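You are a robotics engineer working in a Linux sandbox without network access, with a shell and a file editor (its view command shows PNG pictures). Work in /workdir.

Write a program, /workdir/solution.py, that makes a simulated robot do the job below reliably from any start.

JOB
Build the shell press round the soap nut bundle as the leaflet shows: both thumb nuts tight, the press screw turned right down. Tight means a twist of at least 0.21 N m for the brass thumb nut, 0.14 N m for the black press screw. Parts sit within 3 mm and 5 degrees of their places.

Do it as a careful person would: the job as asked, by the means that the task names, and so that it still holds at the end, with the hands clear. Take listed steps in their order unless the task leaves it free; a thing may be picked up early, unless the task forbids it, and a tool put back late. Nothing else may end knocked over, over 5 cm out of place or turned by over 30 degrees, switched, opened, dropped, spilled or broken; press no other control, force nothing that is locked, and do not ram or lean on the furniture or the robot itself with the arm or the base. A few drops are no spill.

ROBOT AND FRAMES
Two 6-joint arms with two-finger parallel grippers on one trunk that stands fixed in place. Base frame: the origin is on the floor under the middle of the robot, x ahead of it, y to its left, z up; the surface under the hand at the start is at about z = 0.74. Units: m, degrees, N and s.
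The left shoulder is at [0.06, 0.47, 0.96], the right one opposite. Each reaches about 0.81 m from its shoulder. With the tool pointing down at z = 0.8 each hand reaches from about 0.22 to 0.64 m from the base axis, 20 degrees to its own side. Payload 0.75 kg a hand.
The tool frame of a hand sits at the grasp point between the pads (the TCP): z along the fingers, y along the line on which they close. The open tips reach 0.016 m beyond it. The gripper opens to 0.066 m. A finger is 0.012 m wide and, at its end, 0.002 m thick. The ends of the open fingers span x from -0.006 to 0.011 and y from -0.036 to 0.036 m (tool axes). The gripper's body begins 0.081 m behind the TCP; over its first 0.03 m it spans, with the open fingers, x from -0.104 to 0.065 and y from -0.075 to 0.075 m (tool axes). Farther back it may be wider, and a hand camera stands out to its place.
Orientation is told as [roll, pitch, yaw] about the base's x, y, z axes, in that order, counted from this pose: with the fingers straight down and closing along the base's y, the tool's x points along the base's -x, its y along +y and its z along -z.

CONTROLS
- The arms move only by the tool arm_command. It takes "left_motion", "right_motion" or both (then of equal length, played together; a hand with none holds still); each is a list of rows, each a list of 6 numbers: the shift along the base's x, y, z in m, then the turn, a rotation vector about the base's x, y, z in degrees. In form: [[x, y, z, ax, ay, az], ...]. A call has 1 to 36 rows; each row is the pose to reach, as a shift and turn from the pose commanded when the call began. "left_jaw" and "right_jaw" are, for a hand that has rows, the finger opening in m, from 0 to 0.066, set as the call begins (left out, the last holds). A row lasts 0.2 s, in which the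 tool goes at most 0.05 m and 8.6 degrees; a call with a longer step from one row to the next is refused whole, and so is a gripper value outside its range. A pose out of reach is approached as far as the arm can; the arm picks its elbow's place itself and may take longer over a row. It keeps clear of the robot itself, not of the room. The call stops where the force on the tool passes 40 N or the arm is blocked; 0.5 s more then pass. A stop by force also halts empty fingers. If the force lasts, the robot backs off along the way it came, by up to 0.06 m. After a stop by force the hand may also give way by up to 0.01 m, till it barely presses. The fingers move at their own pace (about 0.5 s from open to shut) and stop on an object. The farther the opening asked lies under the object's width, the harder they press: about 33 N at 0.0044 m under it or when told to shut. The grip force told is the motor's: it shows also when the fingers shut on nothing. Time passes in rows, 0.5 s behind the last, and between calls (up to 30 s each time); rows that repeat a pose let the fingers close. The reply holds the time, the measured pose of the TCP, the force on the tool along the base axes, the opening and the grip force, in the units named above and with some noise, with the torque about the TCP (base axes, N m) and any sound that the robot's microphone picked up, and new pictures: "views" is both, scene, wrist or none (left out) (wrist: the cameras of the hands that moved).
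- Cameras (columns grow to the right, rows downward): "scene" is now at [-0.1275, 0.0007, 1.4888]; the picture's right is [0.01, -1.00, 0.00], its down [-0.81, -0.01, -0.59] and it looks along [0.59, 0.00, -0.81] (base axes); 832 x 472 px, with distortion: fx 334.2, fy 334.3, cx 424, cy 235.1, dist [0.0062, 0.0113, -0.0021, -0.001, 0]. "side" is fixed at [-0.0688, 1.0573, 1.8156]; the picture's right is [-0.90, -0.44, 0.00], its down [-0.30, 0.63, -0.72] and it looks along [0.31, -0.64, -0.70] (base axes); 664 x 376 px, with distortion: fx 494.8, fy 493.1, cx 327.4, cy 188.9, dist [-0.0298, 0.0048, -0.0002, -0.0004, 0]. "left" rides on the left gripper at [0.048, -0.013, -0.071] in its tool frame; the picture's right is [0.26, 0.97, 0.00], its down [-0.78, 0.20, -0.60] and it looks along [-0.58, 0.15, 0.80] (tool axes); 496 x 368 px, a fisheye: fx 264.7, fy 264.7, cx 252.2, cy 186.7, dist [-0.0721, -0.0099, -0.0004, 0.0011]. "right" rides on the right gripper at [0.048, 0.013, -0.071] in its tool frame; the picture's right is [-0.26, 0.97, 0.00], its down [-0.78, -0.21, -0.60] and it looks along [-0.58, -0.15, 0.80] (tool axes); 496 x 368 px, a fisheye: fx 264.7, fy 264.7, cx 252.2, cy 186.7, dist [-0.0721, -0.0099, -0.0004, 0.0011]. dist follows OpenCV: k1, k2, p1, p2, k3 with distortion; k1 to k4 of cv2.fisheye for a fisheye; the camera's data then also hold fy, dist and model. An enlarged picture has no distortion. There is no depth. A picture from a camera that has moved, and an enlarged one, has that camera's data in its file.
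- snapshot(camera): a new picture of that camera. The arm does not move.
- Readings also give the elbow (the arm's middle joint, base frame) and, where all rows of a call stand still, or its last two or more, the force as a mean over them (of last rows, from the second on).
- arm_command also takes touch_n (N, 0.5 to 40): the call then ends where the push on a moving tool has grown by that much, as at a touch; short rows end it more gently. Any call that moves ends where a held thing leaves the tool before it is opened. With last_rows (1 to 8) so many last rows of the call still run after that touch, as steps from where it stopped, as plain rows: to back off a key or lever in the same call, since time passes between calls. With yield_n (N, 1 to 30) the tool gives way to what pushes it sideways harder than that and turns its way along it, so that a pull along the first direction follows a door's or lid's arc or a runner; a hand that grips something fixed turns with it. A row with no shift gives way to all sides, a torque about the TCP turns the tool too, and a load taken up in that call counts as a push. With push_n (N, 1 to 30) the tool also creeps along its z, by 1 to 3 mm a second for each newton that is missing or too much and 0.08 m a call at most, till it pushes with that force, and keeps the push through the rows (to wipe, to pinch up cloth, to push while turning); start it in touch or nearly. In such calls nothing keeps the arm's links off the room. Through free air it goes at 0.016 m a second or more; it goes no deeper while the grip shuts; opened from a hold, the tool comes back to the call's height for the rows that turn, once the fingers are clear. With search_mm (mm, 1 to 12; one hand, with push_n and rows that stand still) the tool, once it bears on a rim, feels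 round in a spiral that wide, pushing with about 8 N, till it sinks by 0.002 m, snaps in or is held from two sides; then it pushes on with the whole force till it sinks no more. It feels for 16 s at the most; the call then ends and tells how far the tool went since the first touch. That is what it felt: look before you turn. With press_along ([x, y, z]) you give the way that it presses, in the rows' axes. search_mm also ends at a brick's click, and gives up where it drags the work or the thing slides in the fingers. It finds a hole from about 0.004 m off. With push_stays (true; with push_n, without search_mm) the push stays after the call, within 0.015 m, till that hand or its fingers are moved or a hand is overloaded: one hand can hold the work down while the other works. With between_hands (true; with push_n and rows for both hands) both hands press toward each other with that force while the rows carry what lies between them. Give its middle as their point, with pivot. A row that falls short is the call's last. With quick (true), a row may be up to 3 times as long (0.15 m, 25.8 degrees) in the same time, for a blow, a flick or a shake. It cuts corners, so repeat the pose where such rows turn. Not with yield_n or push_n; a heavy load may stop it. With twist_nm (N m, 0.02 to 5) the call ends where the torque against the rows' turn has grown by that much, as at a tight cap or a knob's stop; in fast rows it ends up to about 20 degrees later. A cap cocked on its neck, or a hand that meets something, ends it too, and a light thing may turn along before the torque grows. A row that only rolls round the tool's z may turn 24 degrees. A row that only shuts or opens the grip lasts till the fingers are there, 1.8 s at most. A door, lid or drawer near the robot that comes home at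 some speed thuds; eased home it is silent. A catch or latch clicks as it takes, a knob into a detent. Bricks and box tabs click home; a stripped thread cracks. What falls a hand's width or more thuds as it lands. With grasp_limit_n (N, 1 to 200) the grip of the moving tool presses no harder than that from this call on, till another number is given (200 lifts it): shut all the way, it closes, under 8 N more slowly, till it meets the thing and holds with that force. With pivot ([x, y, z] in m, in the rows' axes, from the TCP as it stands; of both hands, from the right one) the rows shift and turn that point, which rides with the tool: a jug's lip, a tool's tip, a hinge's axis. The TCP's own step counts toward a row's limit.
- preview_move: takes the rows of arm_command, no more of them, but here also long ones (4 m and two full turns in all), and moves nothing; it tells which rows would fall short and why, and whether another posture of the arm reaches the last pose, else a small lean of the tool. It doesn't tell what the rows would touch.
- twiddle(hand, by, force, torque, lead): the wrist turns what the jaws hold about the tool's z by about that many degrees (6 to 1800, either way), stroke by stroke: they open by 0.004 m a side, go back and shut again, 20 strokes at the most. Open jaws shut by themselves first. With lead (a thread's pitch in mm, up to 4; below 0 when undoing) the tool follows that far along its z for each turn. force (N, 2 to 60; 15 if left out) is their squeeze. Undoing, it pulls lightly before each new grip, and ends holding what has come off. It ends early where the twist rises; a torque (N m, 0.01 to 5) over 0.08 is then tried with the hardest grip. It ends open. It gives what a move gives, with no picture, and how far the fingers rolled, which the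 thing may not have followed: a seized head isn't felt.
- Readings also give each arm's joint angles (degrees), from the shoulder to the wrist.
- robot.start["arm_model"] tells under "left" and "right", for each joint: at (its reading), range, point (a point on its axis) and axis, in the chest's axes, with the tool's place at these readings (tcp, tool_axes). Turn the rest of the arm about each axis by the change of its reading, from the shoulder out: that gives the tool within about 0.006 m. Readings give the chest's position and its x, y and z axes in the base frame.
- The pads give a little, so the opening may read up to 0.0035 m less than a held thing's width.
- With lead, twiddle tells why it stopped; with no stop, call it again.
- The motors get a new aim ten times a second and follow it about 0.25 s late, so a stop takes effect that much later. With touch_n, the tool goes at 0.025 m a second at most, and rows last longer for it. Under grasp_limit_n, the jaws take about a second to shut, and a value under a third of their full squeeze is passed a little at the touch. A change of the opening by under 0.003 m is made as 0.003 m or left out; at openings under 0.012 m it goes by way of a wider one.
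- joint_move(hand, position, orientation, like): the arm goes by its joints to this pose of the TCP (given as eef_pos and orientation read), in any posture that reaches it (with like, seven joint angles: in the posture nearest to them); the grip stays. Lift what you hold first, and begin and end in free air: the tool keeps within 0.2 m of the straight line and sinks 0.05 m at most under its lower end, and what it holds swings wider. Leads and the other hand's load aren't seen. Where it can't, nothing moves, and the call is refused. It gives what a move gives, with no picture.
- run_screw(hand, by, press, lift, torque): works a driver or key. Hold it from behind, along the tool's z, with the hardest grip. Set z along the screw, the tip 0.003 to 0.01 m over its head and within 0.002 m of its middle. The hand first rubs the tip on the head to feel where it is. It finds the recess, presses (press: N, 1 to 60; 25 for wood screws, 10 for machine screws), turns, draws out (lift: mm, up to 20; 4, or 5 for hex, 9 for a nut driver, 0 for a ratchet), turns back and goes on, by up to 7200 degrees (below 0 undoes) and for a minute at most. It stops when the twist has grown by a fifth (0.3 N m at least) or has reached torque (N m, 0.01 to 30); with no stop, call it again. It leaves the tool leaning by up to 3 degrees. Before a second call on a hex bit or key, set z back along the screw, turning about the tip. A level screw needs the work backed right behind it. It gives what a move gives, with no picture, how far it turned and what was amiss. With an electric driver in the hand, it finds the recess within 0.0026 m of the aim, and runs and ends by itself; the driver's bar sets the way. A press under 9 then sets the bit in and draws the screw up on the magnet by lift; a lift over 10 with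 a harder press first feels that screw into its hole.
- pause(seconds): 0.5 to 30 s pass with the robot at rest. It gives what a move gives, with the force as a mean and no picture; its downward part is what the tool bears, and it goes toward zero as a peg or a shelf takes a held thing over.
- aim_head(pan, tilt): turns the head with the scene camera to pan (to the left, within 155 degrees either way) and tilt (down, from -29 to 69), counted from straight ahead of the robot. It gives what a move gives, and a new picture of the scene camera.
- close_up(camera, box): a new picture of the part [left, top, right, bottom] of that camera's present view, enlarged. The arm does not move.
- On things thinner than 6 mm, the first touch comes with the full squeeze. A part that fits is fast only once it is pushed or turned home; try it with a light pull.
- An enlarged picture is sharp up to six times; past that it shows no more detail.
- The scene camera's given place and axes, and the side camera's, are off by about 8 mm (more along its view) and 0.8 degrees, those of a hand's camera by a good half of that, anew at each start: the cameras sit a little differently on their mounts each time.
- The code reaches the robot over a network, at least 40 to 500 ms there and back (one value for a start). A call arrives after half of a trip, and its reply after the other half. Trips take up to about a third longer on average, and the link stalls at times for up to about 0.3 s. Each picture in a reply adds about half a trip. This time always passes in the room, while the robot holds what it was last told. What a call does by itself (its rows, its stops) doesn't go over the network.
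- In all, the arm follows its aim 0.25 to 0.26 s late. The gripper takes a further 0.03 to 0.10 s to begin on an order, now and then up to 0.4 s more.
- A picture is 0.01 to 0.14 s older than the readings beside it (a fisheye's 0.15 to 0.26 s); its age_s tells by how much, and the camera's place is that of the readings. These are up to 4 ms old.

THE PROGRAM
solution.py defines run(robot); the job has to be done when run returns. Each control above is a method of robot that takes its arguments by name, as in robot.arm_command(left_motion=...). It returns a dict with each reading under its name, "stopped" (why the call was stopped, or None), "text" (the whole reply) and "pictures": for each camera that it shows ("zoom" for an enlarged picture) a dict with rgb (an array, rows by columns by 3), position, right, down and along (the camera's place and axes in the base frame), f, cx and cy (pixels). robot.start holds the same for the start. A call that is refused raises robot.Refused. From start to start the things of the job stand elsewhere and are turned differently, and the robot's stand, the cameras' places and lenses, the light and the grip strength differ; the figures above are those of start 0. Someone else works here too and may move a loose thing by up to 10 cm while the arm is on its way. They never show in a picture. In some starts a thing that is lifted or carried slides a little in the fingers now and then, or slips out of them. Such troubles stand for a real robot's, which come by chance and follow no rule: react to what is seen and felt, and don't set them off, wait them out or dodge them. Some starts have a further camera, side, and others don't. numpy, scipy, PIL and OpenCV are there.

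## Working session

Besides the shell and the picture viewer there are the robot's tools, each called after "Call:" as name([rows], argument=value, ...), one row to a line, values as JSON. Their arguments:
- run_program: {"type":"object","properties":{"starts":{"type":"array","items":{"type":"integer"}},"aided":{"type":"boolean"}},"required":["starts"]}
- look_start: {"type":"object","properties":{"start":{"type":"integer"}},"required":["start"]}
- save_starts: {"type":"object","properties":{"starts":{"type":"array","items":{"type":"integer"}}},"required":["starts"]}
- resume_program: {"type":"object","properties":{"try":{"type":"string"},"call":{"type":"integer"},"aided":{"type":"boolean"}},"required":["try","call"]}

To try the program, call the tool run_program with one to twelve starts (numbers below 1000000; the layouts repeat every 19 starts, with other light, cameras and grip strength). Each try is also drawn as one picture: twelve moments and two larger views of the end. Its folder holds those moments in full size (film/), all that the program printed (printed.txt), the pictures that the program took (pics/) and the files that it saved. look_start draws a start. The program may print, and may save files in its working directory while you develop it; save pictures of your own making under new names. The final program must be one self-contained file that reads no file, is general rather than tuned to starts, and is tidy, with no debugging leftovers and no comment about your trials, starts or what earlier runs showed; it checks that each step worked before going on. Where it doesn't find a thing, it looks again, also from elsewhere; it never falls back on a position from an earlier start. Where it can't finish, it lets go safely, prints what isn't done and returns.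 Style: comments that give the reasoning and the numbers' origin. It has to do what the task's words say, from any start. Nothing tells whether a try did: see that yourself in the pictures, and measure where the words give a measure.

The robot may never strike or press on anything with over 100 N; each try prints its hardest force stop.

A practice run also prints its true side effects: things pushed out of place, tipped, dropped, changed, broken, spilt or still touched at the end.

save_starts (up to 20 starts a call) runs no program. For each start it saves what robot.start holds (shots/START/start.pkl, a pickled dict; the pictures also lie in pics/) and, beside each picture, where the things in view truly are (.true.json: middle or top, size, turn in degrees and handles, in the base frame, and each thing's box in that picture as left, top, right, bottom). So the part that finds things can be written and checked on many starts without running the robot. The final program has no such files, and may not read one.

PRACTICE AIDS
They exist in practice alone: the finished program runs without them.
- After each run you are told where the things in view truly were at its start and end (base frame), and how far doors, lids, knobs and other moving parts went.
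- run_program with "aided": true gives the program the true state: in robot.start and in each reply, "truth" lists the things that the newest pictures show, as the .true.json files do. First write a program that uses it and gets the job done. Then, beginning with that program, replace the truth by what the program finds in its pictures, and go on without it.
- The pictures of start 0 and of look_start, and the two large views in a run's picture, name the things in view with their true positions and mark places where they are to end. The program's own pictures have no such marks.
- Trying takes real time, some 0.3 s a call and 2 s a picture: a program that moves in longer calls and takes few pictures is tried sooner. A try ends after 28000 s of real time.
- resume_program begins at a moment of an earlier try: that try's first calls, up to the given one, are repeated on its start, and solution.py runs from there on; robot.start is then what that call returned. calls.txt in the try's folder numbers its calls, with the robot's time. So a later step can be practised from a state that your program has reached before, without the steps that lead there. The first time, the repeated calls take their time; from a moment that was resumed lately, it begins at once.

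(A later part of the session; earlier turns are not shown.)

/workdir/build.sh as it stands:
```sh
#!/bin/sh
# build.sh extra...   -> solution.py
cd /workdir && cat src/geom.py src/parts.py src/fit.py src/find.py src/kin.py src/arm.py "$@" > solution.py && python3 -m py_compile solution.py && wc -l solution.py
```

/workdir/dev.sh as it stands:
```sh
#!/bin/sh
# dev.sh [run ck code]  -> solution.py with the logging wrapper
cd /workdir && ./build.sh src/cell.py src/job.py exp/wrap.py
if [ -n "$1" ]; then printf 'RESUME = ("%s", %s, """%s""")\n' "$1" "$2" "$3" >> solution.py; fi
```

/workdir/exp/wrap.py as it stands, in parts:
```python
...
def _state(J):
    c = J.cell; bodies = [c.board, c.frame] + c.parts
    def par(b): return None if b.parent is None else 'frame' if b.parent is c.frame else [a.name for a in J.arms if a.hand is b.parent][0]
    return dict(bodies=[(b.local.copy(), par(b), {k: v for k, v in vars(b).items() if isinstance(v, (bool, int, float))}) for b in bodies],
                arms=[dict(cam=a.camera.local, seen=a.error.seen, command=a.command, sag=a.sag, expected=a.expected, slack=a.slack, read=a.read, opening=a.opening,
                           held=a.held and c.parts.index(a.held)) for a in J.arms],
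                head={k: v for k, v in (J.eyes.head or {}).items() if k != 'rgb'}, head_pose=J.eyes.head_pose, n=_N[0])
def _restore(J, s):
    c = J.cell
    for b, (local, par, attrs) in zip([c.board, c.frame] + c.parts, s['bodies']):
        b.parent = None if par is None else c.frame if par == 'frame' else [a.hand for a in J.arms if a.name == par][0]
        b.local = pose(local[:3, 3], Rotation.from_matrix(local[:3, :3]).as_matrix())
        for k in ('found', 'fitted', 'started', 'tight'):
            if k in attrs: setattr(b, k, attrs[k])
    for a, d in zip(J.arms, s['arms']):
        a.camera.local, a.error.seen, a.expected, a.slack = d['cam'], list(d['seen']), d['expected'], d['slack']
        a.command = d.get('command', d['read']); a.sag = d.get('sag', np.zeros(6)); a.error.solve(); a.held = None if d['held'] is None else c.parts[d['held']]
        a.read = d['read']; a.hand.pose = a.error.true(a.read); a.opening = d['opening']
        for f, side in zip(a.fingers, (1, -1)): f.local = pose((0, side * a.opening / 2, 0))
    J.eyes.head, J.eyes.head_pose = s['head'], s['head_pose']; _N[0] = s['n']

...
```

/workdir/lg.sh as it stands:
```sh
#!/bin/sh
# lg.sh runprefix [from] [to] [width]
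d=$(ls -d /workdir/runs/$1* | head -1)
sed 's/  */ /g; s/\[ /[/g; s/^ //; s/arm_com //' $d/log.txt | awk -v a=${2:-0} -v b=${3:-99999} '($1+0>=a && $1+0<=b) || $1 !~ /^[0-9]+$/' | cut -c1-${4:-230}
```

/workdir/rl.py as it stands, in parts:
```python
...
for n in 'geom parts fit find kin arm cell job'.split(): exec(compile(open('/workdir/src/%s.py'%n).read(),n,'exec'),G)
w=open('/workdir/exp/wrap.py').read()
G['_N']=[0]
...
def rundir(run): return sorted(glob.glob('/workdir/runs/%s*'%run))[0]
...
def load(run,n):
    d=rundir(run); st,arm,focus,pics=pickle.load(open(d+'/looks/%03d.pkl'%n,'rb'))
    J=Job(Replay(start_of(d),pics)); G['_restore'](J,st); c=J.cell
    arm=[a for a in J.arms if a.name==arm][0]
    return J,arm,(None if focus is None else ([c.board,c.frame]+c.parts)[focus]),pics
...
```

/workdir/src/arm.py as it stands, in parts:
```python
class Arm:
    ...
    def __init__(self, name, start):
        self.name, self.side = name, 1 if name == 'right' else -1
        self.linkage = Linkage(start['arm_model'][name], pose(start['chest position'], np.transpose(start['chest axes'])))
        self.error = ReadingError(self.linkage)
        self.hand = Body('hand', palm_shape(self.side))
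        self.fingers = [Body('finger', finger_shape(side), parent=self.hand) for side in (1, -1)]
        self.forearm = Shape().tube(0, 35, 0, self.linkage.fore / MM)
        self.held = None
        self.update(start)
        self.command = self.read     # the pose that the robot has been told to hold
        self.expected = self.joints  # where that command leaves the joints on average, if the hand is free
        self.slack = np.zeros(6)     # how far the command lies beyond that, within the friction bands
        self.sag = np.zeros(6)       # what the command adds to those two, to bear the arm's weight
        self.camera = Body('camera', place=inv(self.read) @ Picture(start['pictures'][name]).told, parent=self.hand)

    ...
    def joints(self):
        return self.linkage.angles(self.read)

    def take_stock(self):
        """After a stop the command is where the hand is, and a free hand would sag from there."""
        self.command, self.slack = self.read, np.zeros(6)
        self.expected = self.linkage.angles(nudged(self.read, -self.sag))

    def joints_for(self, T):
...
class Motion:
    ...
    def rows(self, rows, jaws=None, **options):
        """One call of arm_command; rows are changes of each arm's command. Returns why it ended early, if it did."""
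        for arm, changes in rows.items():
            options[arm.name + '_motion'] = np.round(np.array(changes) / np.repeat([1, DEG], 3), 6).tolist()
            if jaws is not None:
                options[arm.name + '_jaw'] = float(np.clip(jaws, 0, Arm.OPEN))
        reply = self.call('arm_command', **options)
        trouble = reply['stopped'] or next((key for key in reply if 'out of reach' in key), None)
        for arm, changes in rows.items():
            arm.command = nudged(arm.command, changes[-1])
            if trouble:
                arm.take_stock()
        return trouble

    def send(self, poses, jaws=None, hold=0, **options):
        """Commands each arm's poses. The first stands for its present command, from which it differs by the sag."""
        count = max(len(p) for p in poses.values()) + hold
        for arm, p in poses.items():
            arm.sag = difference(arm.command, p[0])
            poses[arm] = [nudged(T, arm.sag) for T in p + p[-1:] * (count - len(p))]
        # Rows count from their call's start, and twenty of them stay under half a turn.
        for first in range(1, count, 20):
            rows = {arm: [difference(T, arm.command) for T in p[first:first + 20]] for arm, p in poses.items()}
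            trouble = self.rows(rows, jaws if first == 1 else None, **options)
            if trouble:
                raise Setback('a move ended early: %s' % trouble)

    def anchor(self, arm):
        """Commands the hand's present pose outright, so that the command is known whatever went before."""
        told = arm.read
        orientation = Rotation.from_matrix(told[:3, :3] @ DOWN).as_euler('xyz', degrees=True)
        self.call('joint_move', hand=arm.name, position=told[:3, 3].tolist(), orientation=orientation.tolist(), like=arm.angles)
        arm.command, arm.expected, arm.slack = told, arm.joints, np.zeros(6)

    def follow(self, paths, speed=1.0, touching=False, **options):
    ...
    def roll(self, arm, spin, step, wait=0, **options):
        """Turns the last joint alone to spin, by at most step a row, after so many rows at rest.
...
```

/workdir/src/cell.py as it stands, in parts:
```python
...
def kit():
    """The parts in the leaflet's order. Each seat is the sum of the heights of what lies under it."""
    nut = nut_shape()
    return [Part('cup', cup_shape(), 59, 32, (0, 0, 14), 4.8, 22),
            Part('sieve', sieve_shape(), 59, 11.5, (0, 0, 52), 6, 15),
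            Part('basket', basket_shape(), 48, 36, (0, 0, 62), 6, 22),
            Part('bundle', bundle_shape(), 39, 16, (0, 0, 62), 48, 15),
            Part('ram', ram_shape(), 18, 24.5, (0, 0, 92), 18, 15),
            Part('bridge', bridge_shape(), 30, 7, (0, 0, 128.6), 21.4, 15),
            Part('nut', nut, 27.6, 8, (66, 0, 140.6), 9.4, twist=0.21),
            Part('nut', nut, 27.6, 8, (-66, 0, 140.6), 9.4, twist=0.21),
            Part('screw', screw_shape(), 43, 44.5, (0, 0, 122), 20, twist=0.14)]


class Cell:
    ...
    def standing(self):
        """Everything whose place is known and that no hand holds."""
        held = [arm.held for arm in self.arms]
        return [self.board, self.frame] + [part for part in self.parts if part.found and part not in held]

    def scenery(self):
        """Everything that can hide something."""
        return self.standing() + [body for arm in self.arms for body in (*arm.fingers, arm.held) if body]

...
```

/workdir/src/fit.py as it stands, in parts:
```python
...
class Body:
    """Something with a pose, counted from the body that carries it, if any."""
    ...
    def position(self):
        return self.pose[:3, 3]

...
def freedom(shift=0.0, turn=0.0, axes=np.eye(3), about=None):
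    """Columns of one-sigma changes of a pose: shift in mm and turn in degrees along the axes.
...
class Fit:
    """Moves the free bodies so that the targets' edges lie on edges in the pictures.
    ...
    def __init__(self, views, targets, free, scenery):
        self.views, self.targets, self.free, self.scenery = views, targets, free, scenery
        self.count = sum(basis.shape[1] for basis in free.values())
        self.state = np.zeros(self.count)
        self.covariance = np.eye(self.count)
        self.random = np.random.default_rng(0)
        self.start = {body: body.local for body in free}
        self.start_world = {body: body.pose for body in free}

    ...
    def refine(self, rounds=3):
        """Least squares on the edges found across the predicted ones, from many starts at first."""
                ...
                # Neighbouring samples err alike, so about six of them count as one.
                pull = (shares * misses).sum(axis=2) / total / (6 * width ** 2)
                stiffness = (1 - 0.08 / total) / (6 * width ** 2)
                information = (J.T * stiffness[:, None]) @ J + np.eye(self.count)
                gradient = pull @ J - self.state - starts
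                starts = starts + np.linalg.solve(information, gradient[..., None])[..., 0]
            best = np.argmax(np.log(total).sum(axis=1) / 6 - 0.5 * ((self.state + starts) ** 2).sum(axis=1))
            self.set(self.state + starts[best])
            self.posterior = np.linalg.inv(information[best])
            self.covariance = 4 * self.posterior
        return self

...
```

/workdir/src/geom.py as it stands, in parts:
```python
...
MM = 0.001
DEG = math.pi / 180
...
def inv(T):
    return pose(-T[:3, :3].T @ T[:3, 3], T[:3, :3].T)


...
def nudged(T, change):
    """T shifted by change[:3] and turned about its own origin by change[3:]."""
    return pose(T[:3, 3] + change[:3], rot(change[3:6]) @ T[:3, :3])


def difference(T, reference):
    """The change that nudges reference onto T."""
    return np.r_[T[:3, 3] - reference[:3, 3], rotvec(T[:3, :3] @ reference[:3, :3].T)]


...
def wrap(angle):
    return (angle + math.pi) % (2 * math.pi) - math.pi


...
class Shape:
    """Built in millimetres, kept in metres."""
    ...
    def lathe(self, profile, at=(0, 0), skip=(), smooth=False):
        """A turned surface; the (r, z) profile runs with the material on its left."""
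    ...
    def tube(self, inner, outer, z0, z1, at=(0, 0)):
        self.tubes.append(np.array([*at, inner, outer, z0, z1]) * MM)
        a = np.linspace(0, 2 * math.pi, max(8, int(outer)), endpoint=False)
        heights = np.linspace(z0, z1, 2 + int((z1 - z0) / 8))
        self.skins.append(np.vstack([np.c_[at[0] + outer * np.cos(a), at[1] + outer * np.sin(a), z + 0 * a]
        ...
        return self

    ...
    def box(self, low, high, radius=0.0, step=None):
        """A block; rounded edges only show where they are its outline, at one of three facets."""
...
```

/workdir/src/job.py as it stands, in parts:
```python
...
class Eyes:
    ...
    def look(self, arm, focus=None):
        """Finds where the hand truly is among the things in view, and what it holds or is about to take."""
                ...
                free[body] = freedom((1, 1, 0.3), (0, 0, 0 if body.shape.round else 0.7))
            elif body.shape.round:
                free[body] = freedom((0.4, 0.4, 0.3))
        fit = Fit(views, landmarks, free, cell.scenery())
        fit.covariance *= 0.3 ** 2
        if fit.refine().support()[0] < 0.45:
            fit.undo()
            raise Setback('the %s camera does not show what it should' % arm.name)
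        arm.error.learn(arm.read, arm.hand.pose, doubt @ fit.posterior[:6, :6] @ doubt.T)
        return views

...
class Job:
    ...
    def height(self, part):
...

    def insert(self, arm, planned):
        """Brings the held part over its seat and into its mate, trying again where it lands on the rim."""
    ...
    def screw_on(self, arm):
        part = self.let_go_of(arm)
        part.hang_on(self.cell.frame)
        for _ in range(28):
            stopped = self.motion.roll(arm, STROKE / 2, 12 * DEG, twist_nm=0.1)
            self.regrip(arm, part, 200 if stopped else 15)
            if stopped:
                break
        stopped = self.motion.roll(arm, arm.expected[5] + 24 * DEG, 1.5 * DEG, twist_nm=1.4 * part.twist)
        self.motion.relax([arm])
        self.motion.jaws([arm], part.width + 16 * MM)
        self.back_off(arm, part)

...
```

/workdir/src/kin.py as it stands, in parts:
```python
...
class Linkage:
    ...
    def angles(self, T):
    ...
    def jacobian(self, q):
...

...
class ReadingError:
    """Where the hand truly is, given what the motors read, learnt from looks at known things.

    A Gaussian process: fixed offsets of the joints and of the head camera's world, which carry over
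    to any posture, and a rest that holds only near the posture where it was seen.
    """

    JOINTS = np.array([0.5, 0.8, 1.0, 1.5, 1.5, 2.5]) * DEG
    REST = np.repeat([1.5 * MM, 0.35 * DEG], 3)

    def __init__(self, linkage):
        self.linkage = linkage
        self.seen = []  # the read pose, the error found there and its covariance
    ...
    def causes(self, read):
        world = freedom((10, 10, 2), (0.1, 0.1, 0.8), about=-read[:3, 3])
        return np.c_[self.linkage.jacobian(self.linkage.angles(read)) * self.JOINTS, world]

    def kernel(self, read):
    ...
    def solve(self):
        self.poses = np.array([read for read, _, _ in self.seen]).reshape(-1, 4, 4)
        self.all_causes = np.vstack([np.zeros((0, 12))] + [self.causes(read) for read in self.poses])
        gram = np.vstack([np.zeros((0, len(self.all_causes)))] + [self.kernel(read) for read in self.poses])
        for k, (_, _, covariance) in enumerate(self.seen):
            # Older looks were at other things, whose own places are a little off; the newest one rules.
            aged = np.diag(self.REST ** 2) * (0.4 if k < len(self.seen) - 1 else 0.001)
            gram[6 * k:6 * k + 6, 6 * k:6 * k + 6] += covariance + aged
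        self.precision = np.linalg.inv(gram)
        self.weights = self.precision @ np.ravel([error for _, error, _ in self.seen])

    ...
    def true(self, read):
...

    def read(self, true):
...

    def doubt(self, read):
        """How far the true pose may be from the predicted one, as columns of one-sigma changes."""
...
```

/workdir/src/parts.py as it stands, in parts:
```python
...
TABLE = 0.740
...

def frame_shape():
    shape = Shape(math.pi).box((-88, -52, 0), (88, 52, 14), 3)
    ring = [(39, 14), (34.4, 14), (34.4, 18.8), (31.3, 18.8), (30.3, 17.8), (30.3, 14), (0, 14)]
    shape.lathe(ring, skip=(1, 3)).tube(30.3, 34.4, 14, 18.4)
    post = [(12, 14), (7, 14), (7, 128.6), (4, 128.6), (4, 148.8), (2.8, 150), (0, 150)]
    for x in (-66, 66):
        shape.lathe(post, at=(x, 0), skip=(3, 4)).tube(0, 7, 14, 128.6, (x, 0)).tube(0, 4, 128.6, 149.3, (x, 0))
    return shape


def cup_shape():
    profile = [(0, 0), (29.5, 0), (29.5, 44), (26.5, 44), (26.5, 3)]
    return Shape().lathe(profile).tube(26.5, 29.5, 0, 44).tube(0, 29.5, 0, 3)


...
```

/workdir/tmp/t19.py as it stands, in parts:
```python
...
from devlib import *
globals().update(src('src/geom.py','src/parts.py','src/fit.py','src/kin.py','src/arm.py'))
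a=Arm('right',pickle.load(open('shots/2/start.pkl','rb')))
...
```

```bash
cd /workdir
python3 - <<'EOF'
p='src/arm.py'; s=open(p).read()
s=s.replace("""        self.sag = np.zeros(6)       # what the command adds to those two, to bear the arm's weight
""","")
s=s.replace('''        """After a stop the command is where the hand is, and a free hand would sag from there."""
        self.command, self.slack = self.read, np.zeros(6)
        self.expected = self.linkage.angles(nudged(self.read, -self.sag))
''','''        """After a move that the robot has ended, the command is where the hand is."""
        self.command, self.expected, self.slack = self.read, self.joints, np.zeros(6)
''')
s=s.replace("""            arm.sag = difference(arm.command, p[0])
            poses[arm] = [nudged(T, arm.sag) for T in p + p[-1:] * (count - len(p))]
""","""            sag = difference(arm.command, p[0])
            poses[arm] = [nudged(T, sag) for T in p + p[-1:] * (count - len(p))]
""")
s=s.replace("""        arm.command, arm.expected, arm.slack = told, arm.joints, np.zeros(6)
""","""        arm.take_stock()
        arm.command = told
""")
open(p,'w').write(s)
p='exp/wrap.py'; s=open(p).read()
s=s.replace("sag=a.sag, ","").replace(" a.sag = d.get('sag', np.zeros(6));","")
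open(p,'w').write(s)
EOF
cat > tmp/t30.py <<'EOF'
# frame dims: fit the frame as separate pieces with free heights against the board
import sys; sys.path.insert(0,'/workdir')
from rl import *
def pieces():
    base=Shape(math.pi).box((-88,-52,0),(88,52,14),3)
    ring=Shape().lathe([(39, 14), (34.4, 14), (34.4, 18.8), (31.3, 18.8), (30.3, 17.8), (30.3, 14), (0, 14)],skip=(1,3)).tube(30.3,34.4,14,18.4)
    sh=Shape(math.pi); st=Shape(math.pi); ft=Shape(math.pi)
    for x in (-66,66):
        sh.lathe([(7,100),(7,128.6),(4,128.6)],at=(x,0)).tube(0,7,14,128.6,(x,0))
        st.lathe([(4,135),(4,148.8),(2.8,150),(0,150)],at=(x,0),skip=(1,)).tube(0,4,128.6,149.3,(x,0))
        ft.lathe([(12,14),(7,14),(7,40)],at=(x,0)).tube(0,7,14,40,(x,0))
    return dict(base=base,ring=ring,foot=ft,shoulder=sh,stud=st)
for run in ('018','019','020','021'):
  for f in sorted(glob.glob(rundir(run)+'/looks/[0-9][0-9][0-9].pkl')):
    n=int(f[-7:-4]); J,arm,focus,pics=load(run,n); c=J.cell
    if np.linalg.norm(arm.hand.position[:2]-c.frame.position[:2])>.09 or c.parts[5].fitted: continue
    try: views=J.eyes.look(arm,focus)
    except Setback: continue
    P={k:Body(k,s,parent=c.frame) for k,s in pieces().items()}
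    free={arm.hand:freedom(1,.3),c.frame:freedom((1,1,0),(0,0,.5)),**{b:freedom((0,0,1.5)) for b in P.values()}}
    others=[b for b in c.standing() if b is not c.frame]
    fit=Fit(views,list(P.values())+others,free,[b for b in c.scenery() if b is not c.frame]+list(P.values())); fit.covariance*=.1; fit.refine(4)
    sd=np.sqrt(np.diag(fit.posterior))[-5:]*1.5
    print(run,n,'fz%.1f'%(c.frame.position[2]/MM-740),' '.join('%s %.1f(%.1f)'%(k,b.position[2]/MM-740,e) for (k,b),e in zip(P.items(),sd)),flush=True)
EOF
OMP_NUM_THREADS=1 timeout 500 python3 tmp/t30.py 2>&1 | tail -40
```

```text
018 136 fz2.1 base 2.2(0.2) ring 3.9(0.6) foot 2.1(1.5) shoulder 1.2(0.3) stud 0.9(0.3)
018 140 fz2.2 base 2.2(0.3) ring 4.1(0.6) foot 2.2(1.5) shoulder 1.5(0.4) stud 1.0(0.2)
018 147 fz2.0 base 2.2(0.2) ring 2.8(0.6) foot 2.0(1.5) shoulder 1.5(0.4) stud 1.2(0.2)
019 167 fz1.5 base 1.7(0.4) ring 1.0(1.4) foot 1.5(1.5) shoulder 1.6(0.8) stud 1.0(0.5)
019 172 fz1.5 base 1.7(0.4) ring 0.4(1.3) foot 1.5(1.5) shoulder 1.5(0.6) stud 1.0(0.4)
019 180 fz1.5 base 2.1(0.3) ring 3.0(0.7) foot 1.4(0.9) shoulder 1.3(0.4) stud 0.9(0.3)
020 195 fz1.6 base 1.7(0.3) ring 2.4(1.3) foot 1.6(1.5) shoulder 2.3(1.0) stud 1.6(0.6)
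020 200 fz1.8 base 2.0(0.3) ring 3.9(0.9) foot 1.8(1.5) shoulder 2.3(0.7) stud 1.5(0.5)
020 209 fz1.7 base 1.6(0.2) ring 2.4(1.0) foot 1.7(1.5) shoulder 1.4(0.6) stud 1.0(0.4)
021 225 fz1.7 base 2.0(1.0) ring 1.5(1.5) foot 1.7(1.5) shoulder 1.7(1.5) stud 1.7(1.5)
021 230 fz1.7 base 1.9(1.0) ring 1.7(1.4) foot 1.7(1.5) shoulder 1.7(1.5) stud 1.7(1.5)
021 240 fz1.7 base 2.2(0.3) ring 1.7(1.4) foot 1.7(1.5) shoulder 1.7(1.5) stud 1.4(0.2)
```

```bash
cd /workdir && cat > tmp/t31.py <<'EOF'
# sequential replay of looks with the present code; prints the correction of each look
import sys; sys.path.insert(0,'/workdir')
from rl import *
J=None
for run in sys.argv[1:]:
  for f in sorted(glob.glob(rundir(run)+'/looks/[0-9][0-9][0-9].pkl')):
    n=int(f[-7:-4]); K,karm,kfocus,pics=load(run,n)
    if J is None:
        J=K; c=J.cell
        if 'TABLE' and c.frame.shape.hulls and abs(c.parts[0].seat[2,3]-.016)<1e-6:
            dz=c.frame.local[2,3]-TABLE; c.frame.local[2,3]=TABLE
            for p in c.parts:
                if p.parent is c.frame: p.local[2,3]+=dz
    arm=J.arms[K.arms.index(karm)]; J.motion.robot.pics=list(pics)
    if J is not K:
        arm.read,arm.opening=karm.read,karm.opening; arm.hand.pose=arm.error.true(arm.read)
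        for a,b in zip(arm.fingers,karm.fingers): a.local=b.local
        arm.held=karm.held and c.parts[K.cell.parts.index(karm.held)]
        for p,q in zip(c.parts,K.cell.parts):
            want=None if q.parent is None else c.frame if q.parent is K.cell.frame else arm.hand
            if p.parent is not want:
                p.parent=want; p.local=q.local.copy()
    focus=kfocus and ([c.board,c.frame]+c.parts)[([K.cell.board,K.cell.frame]+K.cell.parts).index(kfocus)]
    before=inv(c.frame.pose)@arm.hand.pose
    try: v=J.eyes.look(arm,focus)
    except Setback as e: print(n,e); continue
    after=inv(c.frame.pose)@arm.hand.pose; gp=inv(c.frame.pose)@arm.error.true(arm.read)
    s=focus or arm.held
    print(n,'spin%4.0f'%(arm.joints[5]/DEG),'rel',(difference(after,before)/U).round(1),'left',(difference(after,gp)/U)[:3].round(1),'frame',(c.frame.position/MM).round(1),'h %.1f'%(J.height(s)/MM) if s else '',flush=True)
EOF
echo OLD; OMP_NUM_THREADS=1 python3 tmp/t31.py 027 | head -4;  OMP_NUM_THREADS=1 python3 tmp/t31.py 028
python3 - <<'EOF'
p='src/parts.py'; s=open(p).read()
a=s.index("def frame_shape"); b=s.index("def cup_shape")
s=s[:a]+'''def frame_shape():
    shape = Shape(math.pi).box((-88, -52, 0), (88, 52, 16), 3)
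    ring = [(39, 16), (34.4, 16), (34.4, 21), (31.3, 21), (30.3, 20), (30.3, 16), (0, 16)]
    shape.lathe(ring, skip=(1, 3)).tube(30.3, 34.4, 16, 20.6)
    post = [(12, 16), (7, 16), (7, 129.6), (4, 129.6), (4, 149.4), (2.8, 150.6), (0, 150.6)]
    for x in (-66, 66):
        shape.lathe(post, at=(x, 0), skip=(3, 4)).tube(0, 7, 16, 129.6, (x, 0)).tube(0, 4, 129.6, 150, (x, 0))
    return shape


'''+s[b:]
open(p,'w').write(s)
p='src/cell.py'; s=open(p).read()
for a,b in (("(0, 0, 14), 4.8","(0, 0, 16), 5"),("(0, 0, 52)","(0, 0, 54)"),("(0, 0, 62)","(0, 0, 64)"),("(0, 0, 92)","(0, 0, 94)"),("(0, 0, 128.6), 21.4","(0, 0, 129.6), 21"),("140.6), 9.4","141.4), 9.2"),("(0, 0, 122), 20","(0, 0, 124), 19")):
    assert a in s; s=s.replace(a,b)
open(p,'w').write(s)
p='src/kin.py'; s=open(p).read()
s=s.replace("""        return np.c_[self.linkage.jacobian(self.linkage.angles(read)) * self.JOINTS, world]
""","""        tool = freedom((0.7, 0.7, 0), (0.3, 0.3, 0), read[:3, :3])
        return np.c_[self.linkage.jacobian(self.linkage.angles(read)) * self.JOINTS, world, tool]
""").replace("np.zeros((0, 12))] + [self.causes","np.zeros((0, 16))] + [self.causes")
s=s.replace("fixed offsets of the joints and of the head camera's world, which carry over\n    to any posture,","fixed offsets of the joints, of the head camera's world and of the fingers, which\n    carry over to any posture,")
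open(p,'w').write(s)
p='src/job.py'; s=open(p).read()
s=s.replace("doubt @ fit.posterior[:6, :6] @ doubt.T","doubt @ np.linalg.inv(fit.information[:6, :6]) @ doubt.T")
open(p,'w').write(s)
p='src/fit.py'; s=open(p).read()
s=s.replace("""            self.posterior = np.linalg.inv(information[best])
            self.covariance = 4 * self.posterior
""","""            self.information = information[best]
            self.covariance = 4 * np.linalg.inv(self.information)
""").replace("        self.covariance = np.eye(self.count)\n        self.random","        self.information, self.covariance = np.eye(self.count), np.eye(self.count)\n        self.random")
open(p,'w').write(s)
EOF
grep -n posterior src/*.py; echo NEW; OMP_NUM_THREADS=1 python3 tmp/t31.py 027 | head -4;  OMP_NUM_THREADS=1 python3 tmp/t31.py 028
```

```text
OLD
245 spin  -3 rel [-0.8 -0.1  1.6  0.5 -0.3  0.8] left [-0.2 -0.7  0.1] frame [287.9 -29.9 741.7] h -135.5
248 spin  -2 rel [-0.2 -0.2  0.4  0.3 -0.2  0.2] left [-0.1 -0.3  0.2] frame [287.9 -29.9 741.7] h -134.9
256 spin   3 rel [ 0.6 -0.5 -0.4 -0.   0.1 -0.1] left [ 0.4 -0.  -0. ] frame [287.4 -29.4 741.8] h 19.9
260 spin   3 rel [ 0.1  0.1  0.1 -0.  -0.  -0. ] left [ 0.3  0.1 -0. ] frame [287.4 -29.1 741.8] h 13.0
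270 spin-159 rel [-0.7  1.8 -0.4 -0.3  0.1  0.1] left [ 0.2  1.2 -0.1] frame [286.3 -28.1 741.6] h 5.2
278 spin-160 rel [ 0.1  1.   0.5 -0.2  0.   0. ] left [0.5 1.3 0.1] frame [285.9 -27.4 741.5] h 4.4
286 spin-159 rel [ 0.8  1.2 -0.  -0.1  0.1  0.1] left [0.9 1.2 0.1] frame [285.9 -27.  741.4] h 3.5
292 spin-160 rel [ 0.8  1.3 -0.9 -0.1  0.   0.5] left [ 0.8  1.4 -0.3] frame [285.8 -26.6 741.4] h 2.5
298 spin-159 rel [ 0.9  1.1  0.1 -0.2  0.1  0.1] left [ 1.1  1.  -0.1] frame [285.8 -26.4 741.4] h 1.2
305 spin-160 rel [ 1.2  1.   0.5 -0.1  0.   0.1] left [1.3 1.  0.2] frame [285.7 -26.1 741.3] h 0.4
314 spin-160 rel [1.2 0.9 0.  0.  0.  0.3] left [1.2 0.8 0.1] frame [285.7 -26.  741.3] h -0.7
320 spin-160 rel [ 1.4  1.   0.2 -0.   0.1 -0.2] left [1.2 0.6 0.1] frame [285.9 -26.2 741.3] h -1.4
330 spin-141 rel [ 0.9  1.3 -0.7 -0.3 -0.   0. ] left [ 0.9  1.  -0.5] frame [285.8 -26.2 741.3] h -2.4
NEW
245 spin  -3 rel [-0.7 -0.2  1.6  0.4 -0.2  0.8] left [-0.2 -0.1  0. ] frame [287.9 -29.9 740. ] h -134.6
248 spin  -2 rel [-0.1  0.4  0.3  0.2 -0.2  0.1] left [-0.1 -0.   0.1] frame [287.9 -29.9 740. ] h -133.9
256 spin   3 rel [ 0.5 -0.5 -0.6 -0.2  0.1 -0.1] left [ 0.  0. -0.] frame [287.4 -29.5 740. ] h 20.9
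260 spin   3 rel [-0.3  0.1  0.  -0.1 -0.1  0. ] left [ 0.  0. -0.] frame [287.4 -29.2 740.1] h 13.9
270 spin-159 rel [-0.9  1.8 -0.3 -0.   0.6  0.2] left [-0.   0.  -0.1] frame [286.3 -27.9 739.8] h 6.3
278 spin-160 rel [-0.1 -0.3  0.5 -0.1 -0.  -0.1] left [ 0.  0. -0.] frame [285.9 -27.3 739.7] h 5.5
286 spin-159 rel [ 0.2 -0.1 -0.2  0.   0.1 -0. ] left [ 0.  0. -0.] frame [285.9 -27.  739.6] h 4.6
292 spin-160 rel [-0.   0.1 -1.1  0.  -0.   0.4] left [-0.   0.1 -0.2] frame [285.7 -26.8 739.6] h 3.6
298 spin-159 rel [ 0.1 -0.2  0.2 -0.1 -0.  -0.1] left [-0.   0.1 -0.1] frame [285.8 -26.7 739.6] h 2.2
305 spin-160 rel [ 0.1  0.1  0.5 -0.  -0.   0. ] left [ 0.  0. -0.] frame [285.7 -26.6 739.6] h 1.4
314 spin-160 rel [-0.1 -0.1 -0.1  0.1  0.   0.2] left [0. 0. 0.] frame [285.7 -26.6 739.6] h 0.2
320 spin-160 rel [ 0.3  0.1  0.1  0.1  0.1 -0.3] left [ 0. -0.  0.] frame [285.9 -26.5 739.6] h -0.5
330 spin-141 rel [-0.5  1.  -0.6 -0.3 -0.1  0. ] left [ 0.   0.2 -0.3] frame [285.8 -26.5 739.6] h -1.3Traceback (most recent call last):
  File "/workdir/tmp/t31.py", line 29, in <module>
    print(n,'spin%4.0f'%(arm.joints[5]/DEG),'rel',(difference(after,before)/U).round(1),'left',(difference(after,gp)/U)[:3].round(1),'frame',(c.frame.position/MM).round(1),'h %.1f'%(J.height(s)/MM) if s else '',flush=True)
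    ~~~~~^^^^^^^^^^^^^^^^^^^^^^^^^^^^^^^^^^^^^^^^^^^^^^^^^^^^^^^^^^^^^^^^^^^^^^^^^^^^^^^^^^^^^^^^^^^^^^^^^^^^^^^^^^^^^^^^^^^^^^^^^^^^^^^^^^^^^^^^^^^^^^^^^^^^^^^^^^^^^^^^^^^^^^^^^^^^^^^^^^^^^^^^^^^^^^^^^^^^^^^^^^^^^^^^^^^^^
BrokenPipeError: [Errno 32] Broken pipe
Exception ignored on flushing sys.stdout:
BrokenPipeError: [Errno 32] Broken pipe
Traceback (most recent call last):
  File "/workdir/tmp/t31.py", line 29, in <module>
    print(n,'spin%4.0f'%(arm.joints[5]/DEG),'rel',(difference(after,before)/U).round(1),'left',(difference(after,gp)/U)[:3].round(1),'frame',(c.frame.position/MM).round(1),'h %.1f'%(J.height(s)/MM) if s else '',flush=True)
    ~~~~~^^^^^^^^^^^^^^^^^^^^^^^^^^^^^^^^^^^^^^^^^^^^^^^^^^^^^^^^^^^^^^^^^^^^^^^^^^^^^^^^^^^^^^^^^^^^^^^^^^^^^^^^^^^^^^^^^^^^^^^^^^^^^^^^^^^^^^^^^^^^^^^^^^^^^^^^^^^^^^^^^^^^^^^^^^^^^^^^^^^^^^^^^^^^^^^^^^^^^^^^^^^^^^^^^^^^^
BrokenPipeError: [Errno 32] Broken pipe
Exception ignored on flushing sys.stdout:
BrokenPipeError: [Errno 32] Broken pipe
```

```bash
cd /workdir && python3 - <<'EOF'
p='src/job.py'; s=open(p).read()
s=s.replace("""        stopped = self.motion.roll(arm, arm.expected[5] + 24 * DEG, 1.5 * DEG, twist_nm=1.4 * part.twist)
""","""        stopped = self.motion.roll(arm, arm.expected[5] + 32 * DEG, 1.5 * DEG, twist_nm=1.4 * part.twist)
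""")
open(p,'w').write(s)
EOF
./dev.sh 028_start0 328 "
c.frame.local[2,3]=TABLE
for p in c.parts[:7]: p.local[2,3]=p.seat[2,3]
J.check_seated(right,c.parts[6])
for p in c.parts[7:]: J.fit(p)
J.park(J.arms)
"
```

```text
1993 solution.py
```

Call:
resume_program(try="028_start0", call=328, aided=true)

```text
start 0: the program ran to its end; ended at 1134 s after 188 calls; force stops 0; side effects: none; picture: runs/029_start0/film.png
truly, at the start (base frame, m): red press frame middle [0.507, -0.031, 0.823], turned -78.0 degrees; drip cup middle [0.596, 0.12, 0.77], turned -92.0 degrees; black sieve plate middle [0.599, 0.269, 0.756], turned 139.0 degrees; press basket middle [0.506, 0.124, 0.772], turned -92.0 degrees; brown soap nut bundle middle [0.525, 0.282, 0.76], turned 97.0 degrees; wooden ram middle [0.499, 0.196, 0.763], turned 120.0 degrees; red press bridge middle [0.44, -0.286, 0.761], turned 76.0 degrees; brass thumb nut middle [0.544, -0.175, 0.755], turned -169.0 degrees; brass thumb nut middle [0.517, -0.289, 0.755], turned 112.0 degrees; black press screw middle [0.591, -0.23, 0.773], turned -92.0 degrees; teal t-shirt middle [0.511, 0.543, 0.772], its own corners (two of the hem, then the upper outer ends) [[0.515, 0.464, 0.741], [0.507, 0.536, 0.741], [0.609, 0.592, 0.741], [0.434, 0.488, 0.741]], the middle of its top edge [0.534, 0.627, 0.745], 20% lying open; teal parts board middle [0.519, -0.027, 0.755], turned -92.0 degrees
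truly, at the end (base frame, m): red press frame middle [0.289, -0.019, 0.815], turned -90.0 degrees; drip cup middle [0.29, -0.019, 0.778], turned -104.0 degrees; black sieve plate middle [0.29, -0.02, 0.802], turned 98.0 degrees; press basket middle [0.29, -0.02, 0.828], turned -113.0 degrees; wooden ram middle [0.291, -0.021, 0.849], turned 80.0 degrees; red press bridge middle [0.29, -0.019, 0.876], turned 90.0 degrees; brass thumb nut middle [0.289, -0.085, 0.888], turned 153.0 degrees; brass thumb nut middle [0.29, 0.047, 0.888], turned 145.0 degrees; black press screw middle [0.29, -0.019, 0.89], turned -136.0 degrees; teal t-shirt middle [0.511, 0.543, 0.772], its own corners (two of the hem, then the upper outer ends) [[0.515, 0.464, 0.741], [0.507, 0.536, 0.741], [0.609, 0.592, 0.741], [0.434, 0.488, 0.741]], the middle of its top edge [0.534, 0.627, 0.745], 20% lying open
fitted 9 real 875 s
```

```bash
cd /workdir && ./lg.sh 029 0 9999 200 | grep -E 'LOOK|stopped|==|PLAN|TEXT' | sed 's/LOOK r d\[[^]]*\] //' | cut -c1-170; ./lg.sh 029 495 9999 150
```

```text
328 0 == check_seated right nut
330 0 sup 0.80/518 | nut sup 0.97/93 d[-0.4 -0.3 -1.4 -0.4 0. -0.1] [285. 40.2 880. ] t1.3 seat[0.4 1. -1.4] t1.3 TRUE[289 48 888] y145 t0
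330 0 == fit nut
330 0 PLAN nut right 0 None
330 0 == pick right nut
334 700 sup 0.85/328 | nut sup 0.96/92 d[-1.2 2.3 -0.1 -0.3 -0.4 -0. ] [541.1 -186.8 747.1] t0.0 TRUE[543 -175 755] y-169 t0
337 704 sup 0.84/252 | nut sup 0.97/92 d[0. -0.8 0.5 -0. 0. 0. ] [541.1 -187.6 747.6] t0.0 TRUE[543 -175 755] y-169 t0
341 713 == insert right
345 719 sup 0.77/435 | nut sup 0.97/85 d[-0. 0.8 0. 0.3 0.1 -0. ] TRUE[290 -81 916] y161 t1
351 729 sup 0.82/415 | nut sup 0.98/86 d[0.1 -0. -0.2 0.3 0. -0. ] TRUE[290 -85 903] y160 t1
354 736 == screw_on right
359 748 sup 0.88/708 | nut sup 1.00/93 d[0.4 -0.3 -0.6 -0.4 -1. 0.1] [283.2 -93.1 887.6] t1.0 seat[0.5 1.8 6.2] t1.0 TRUE[289 -84 895] y-3 t0
366 767 sup 0.85/701 | nut sup 0.96/92 d[0.3 0. -1. 0.3 -0.1 -0. ] [283.5 -93.1 886.6] t1.0 seat[0.4 1.7 5.3] t1.0 TRUE[289 -84 894] y40 t0
374 789 sup 0.86/711 | nut sup 0.98/93 d[0.2 0.2 -1.2 0.1 0.3 0. ] [283.6 -93. 885.4] t0.7 seat[0.3 1.8 4.1] t0.7 TRUE[289 -84 893] y83 t0
381 810 sup 0.82/705 | nut sup 0.99/93 d[0.3 0.2 -0.6 -0.3 -0.4 -0.1] [283.9 -92.7 884.8] t1.1 seat[0.5 1.5 3.5] t1.1 TRUE[289 -84 892] y131 t0
389 831 sup 0.85/695 | nut sup 0.99/93 d[0. 0.1 -1.3 0.3 0. -0. ] [284. -92.7 883.5] t1.0 seat[0.4 1.5 2.3] t1.0 TRUE[289 -84 891] y173 t0
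396 852 sup 0.86/707 | nut sup 0.98/93 d[0.1 -0.1 -1.1 -0.2 -0.1 -0. ] [284.1 -92.8 882.4] t1.1 seat[0.4 1.4 1.2] t1.1 TRUE[289 -84 889] y-140 t0
404 874 sup 0.85/695 | nut sup 0.99/93 d[-0. -0.1 -1.1 0.1 0.1 0. ] [284. -92.9 881.3] t1.0 seat[0.1 1.4 0.2] t1.0 TRUE[289 -84 888] y-96 t0
409 887 r [285.2 -93.7 902.4] o27.2 F[1 0 2] w[-1 72 -45] tw-0.08 g12 lag-155.0 stopped in row 12 (right hand): the torque grew by the amount asked; the co
413 891 sup 0.84/686 | nut sup 0.97/93 d[0. 0.1 -0.4 -0. -0.1 -0.1] [284.1 -92.7 880.9] t1.1 seat[0.3 1.4 -0.2] t1.1 TRUE[289 -84 888] y166 t0
416 903 r [283.6 -92.9 900.6] o26.9 F[-2 -3 0] w[2 72 -150] tw-0.01 g33 lag19.0 stopped in row 12 (right hand): the torque grew by the amount asked; the co
419 908 == check_seated right nut
421 908 sup 0.84/712 | nut sup 0.99/93 d[-0.2 0.3 -0.6 0.2 0. 0. ] [283.9 -92.4 880.3] t1.1 seat[0.5 1.6 -0.7] t1.1 TRUE[289 -85 888] y153 t0
421 908 == fit screw
421 908 PLAN screw right 0 None
421 908 == pick right screw
425 917 sup 0.87/255 | screw sup 0.85/144 d[-0.1 0.3 0.3 -0. 0. -0.2] [587.3 -242.6 748.4] t0.0 y27.1 TRUE[590 -230 773] y-92 t0
428 921 sup 0.88/237 | screw sup 0.83/143 d[-0.1 0.2 0.4 0. 0. 0.3] [587.2 -242.4 748.9] t0.0 y27.5 TRUE[590 -230 773] y-92 t0
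435 936 == insert right
439 943 sup 0.74/508 | screw sup 0.86/143 d[0.8 0.1 -0.9 -0.4 0.8 0.3] TRUE[290 -17 922] y-120 t1
445 953 sup 0.73/519 | screw sup 0.88/143 d[0.1 0.1 -0.1 -0.1 0.2 0.1] TRUE[291 -19 912] y-119 t1
449 962 == screw_on right
454 974 sup 0.81/746 | screw sup 0.86/144 d[1.5 1.2 -4.2 0.3 -0.8 20.6] [285.5 -26.3 875. ] t0.9 y20.2 seat[0.6 0.4 11.1] t0.9 TRUE[289 -19 900] y81 t0
461 996 sup 0.83/751 | screw sup 0.83/144 d[0.2 -0. -1.6 0.2 -0.3 -17.1] [285.7 -26.4 873.4] t1.2 y3.1 seat[0.6 0.3 9.6] t1.2 TRUE[289 -19 898] y124 t0
468 1015 sup 0.83/762 | screw sup 0.91/143 d[0.1 -0.3 -1.4 0.4 0.1 -19.4] [285.8 -26.6 872. ] t1.2 y-16.4 seat[0.4 0.2 8.2] t1.2 TRUE[289 -19 897] y164 t0
476 1035 sup 0.81/748 | screw sup 0.84/143 d[0.1 -0.1 -1.3 0.3 0. -18.1] [285.9 -26.7 870.7] t1.2 y-34.5 seat[0.4 0. 6.9] t1.2 TRUE[289 -19 895] y-154 t0
484 1055 sup 0.84/758 | screw sup 0.85/144 d[-0.1 -0.1 -1.8 0.5 0.2 -16.6] [285.8 -26.8 869. ] t1.2 y-51.1 seat[0.3 0.1 5.2] t1.2 TRUE[289 -19 894] y-110 t0
491 1074 sup 0.82/754 | screw sup 0.89/144 d[-0.1 0.3 -1.4 0.8 0.4 -18.9] [285.7 -26.6 867.5] t1.2 y-70.0 seat[0.7 0.3 3.8] t1.2 TRUE[289 -19 892] y-69 t0
498 1094 sup 0.82/760 | screw sup 0.86/144 d[0.6 -0.6 -1.3 -0. -0.4 -17.2] [286.3 -27.2 866.3] t1.5 y-87.2 seat[0.3 -0.3 2.5] t1.5 TRUE[290 -19 891] y-27 t0
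502 1105 r [283.9 -27.3 924.7] o44.8 F[0 1 0] w[-1 83 -53] tw-0.18 g13 lag-146.7 stopped in row 11 (right hand): the torque grew by the amount asked; the co
506 1109 sup 0.81/763 | screw sup 0.89/144 d[-0.5 -0.1 -0.6 -0.2 0.4 15.9] [285.8 -27.3 865.7] t1.1 y-71.3 seat[0.3 0.3 1.9] t1.1 TRUE[290 -19 890] y-130 t0
509 1117 r [284.7 -28.3 922.9] o44.5 F[-1 -1 0] w[2 83 -158] tw-0.05 g33 lag27.7 stopped in row 6 (right hand): the torque grew by the amount asked; the com
512 1123 == check_seated right screw
514 1123 sup 0.79/717 | screw sup 0.91/144 d[0.2 0.1 -0.1 0.7 -0.1 -5.5] [285.9 -27.2 865.6] t1.5 y-76.8 seat[0.6 0.1 1.8] t1.5 TRUE[290 -19 890] y-136 t0
495 1089 r [285.1 -27.3 926.4] o45.1 F[-1 -1 0] w[2 81 159] 
496 1094 r [282.8 -26.6 920.9] o59.1 F[5 8 -1] w[1 81 -160] 
498 1094 LOOK r d[-0.1 -0.1 0.4 0. 0. -0.1] sup 0.82/760 | screw sup 0.86/144 d[0.6 -0.6 -1.3 -0. -0.4 -17.2] [286.3 -27.2 866.3] t1.5 y-87.2 seat[0.3
499 1097 r [284.4 -29. 917.7] o59.1 F[3 4 1] w[1 80 -160] 
500 1099 r [286. -28. 926.2] o59.1 F[1 3 1] w[0 81 -160] 
500 1099 settled [0.7 0.4 -2.5] rot [0.2 -0.3 0. ]
501 1102 r [284.4 -27.8 924.5] o44.8 F[-2 -2 -2] w[0 80 -159] tw-0.05 g12 lag-0.1 
502 1105 r [283.9 -27.3 924.7] o44.8 F[0 1 0] w[-1 83 -53] tw-0.18 g13 lag-146.7 stopped in row 11 (right hand): the torque grew by the amount asked; 
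503 1106 r [283.9 -27.3 924.7] o44.8 F[0 1 -1] w[-1 83 -53] tw-0.21 g13 lag0.1 
504 1109 r [283.9 -28. 927.3] o58.8 F[-2 -3 -1] w[0 85 -162] 
506 1109 LOOK r d[0.1 -0.4 -0.3 -0. -0.1 0. ] sup 0.81/763 | screw sup 0.89/144 d[-0.5 -0.1 -0.6 -0.2 0.4 15.9] [285.8 -27.3 865.7] t1.1 y-71.3 seat[0
507 1113 r [284.8 -28.1 922.9] o58.8 F[3 6 0] w[2 84 -164] 
507 1113 settled [-0.8 -0.6 0.3] rot [-1.3 2. 1.3]
508 1114 r [284.9 -28.3 922.9] o44.5 F[3 6 2] w[2 84 -164] 
509 1117 r [284.7 -28.3 922.9] o44.5 F[-1 -1 0] w[2 83 -158] tw-0.05 g33 lag27.7 stopped in row 6 (right hand): the torque grew by the amount asked; t
510 1119 r [284.7 -28.3 922.9] o44.5 F[-1 -1 -1] w[2 83 -158] 
511 1120 r [284.6 -28.7 922.8] o59.4 F[-2 -2 0] w[2 83 -159] 
512 1123 r [285.3 -27.8 948.9] o59.4 F[0 2 -2] w[2 89 -159] 
512 1123 == check_seated right screw
514 1123 LOOK r d[-0.4 -0.1 0.5 0.1 -0.1 -0.1] sup 0.79/717 | screw sup 0.91/144 d[0.2 0.1 -0.1 0.7 -0.1 -5.5] [285.9 -27.2 865.6] t1.5 y-76.8 seat[0.
515 1130 r [363.1 -351.5 1058.7] o59.4 F[3 1 2] w[0 92 -70] 
516 1134 r [251.2 -498.1 1059.5] o59.4 F[4 0 1] w[0 94 -9] 
```

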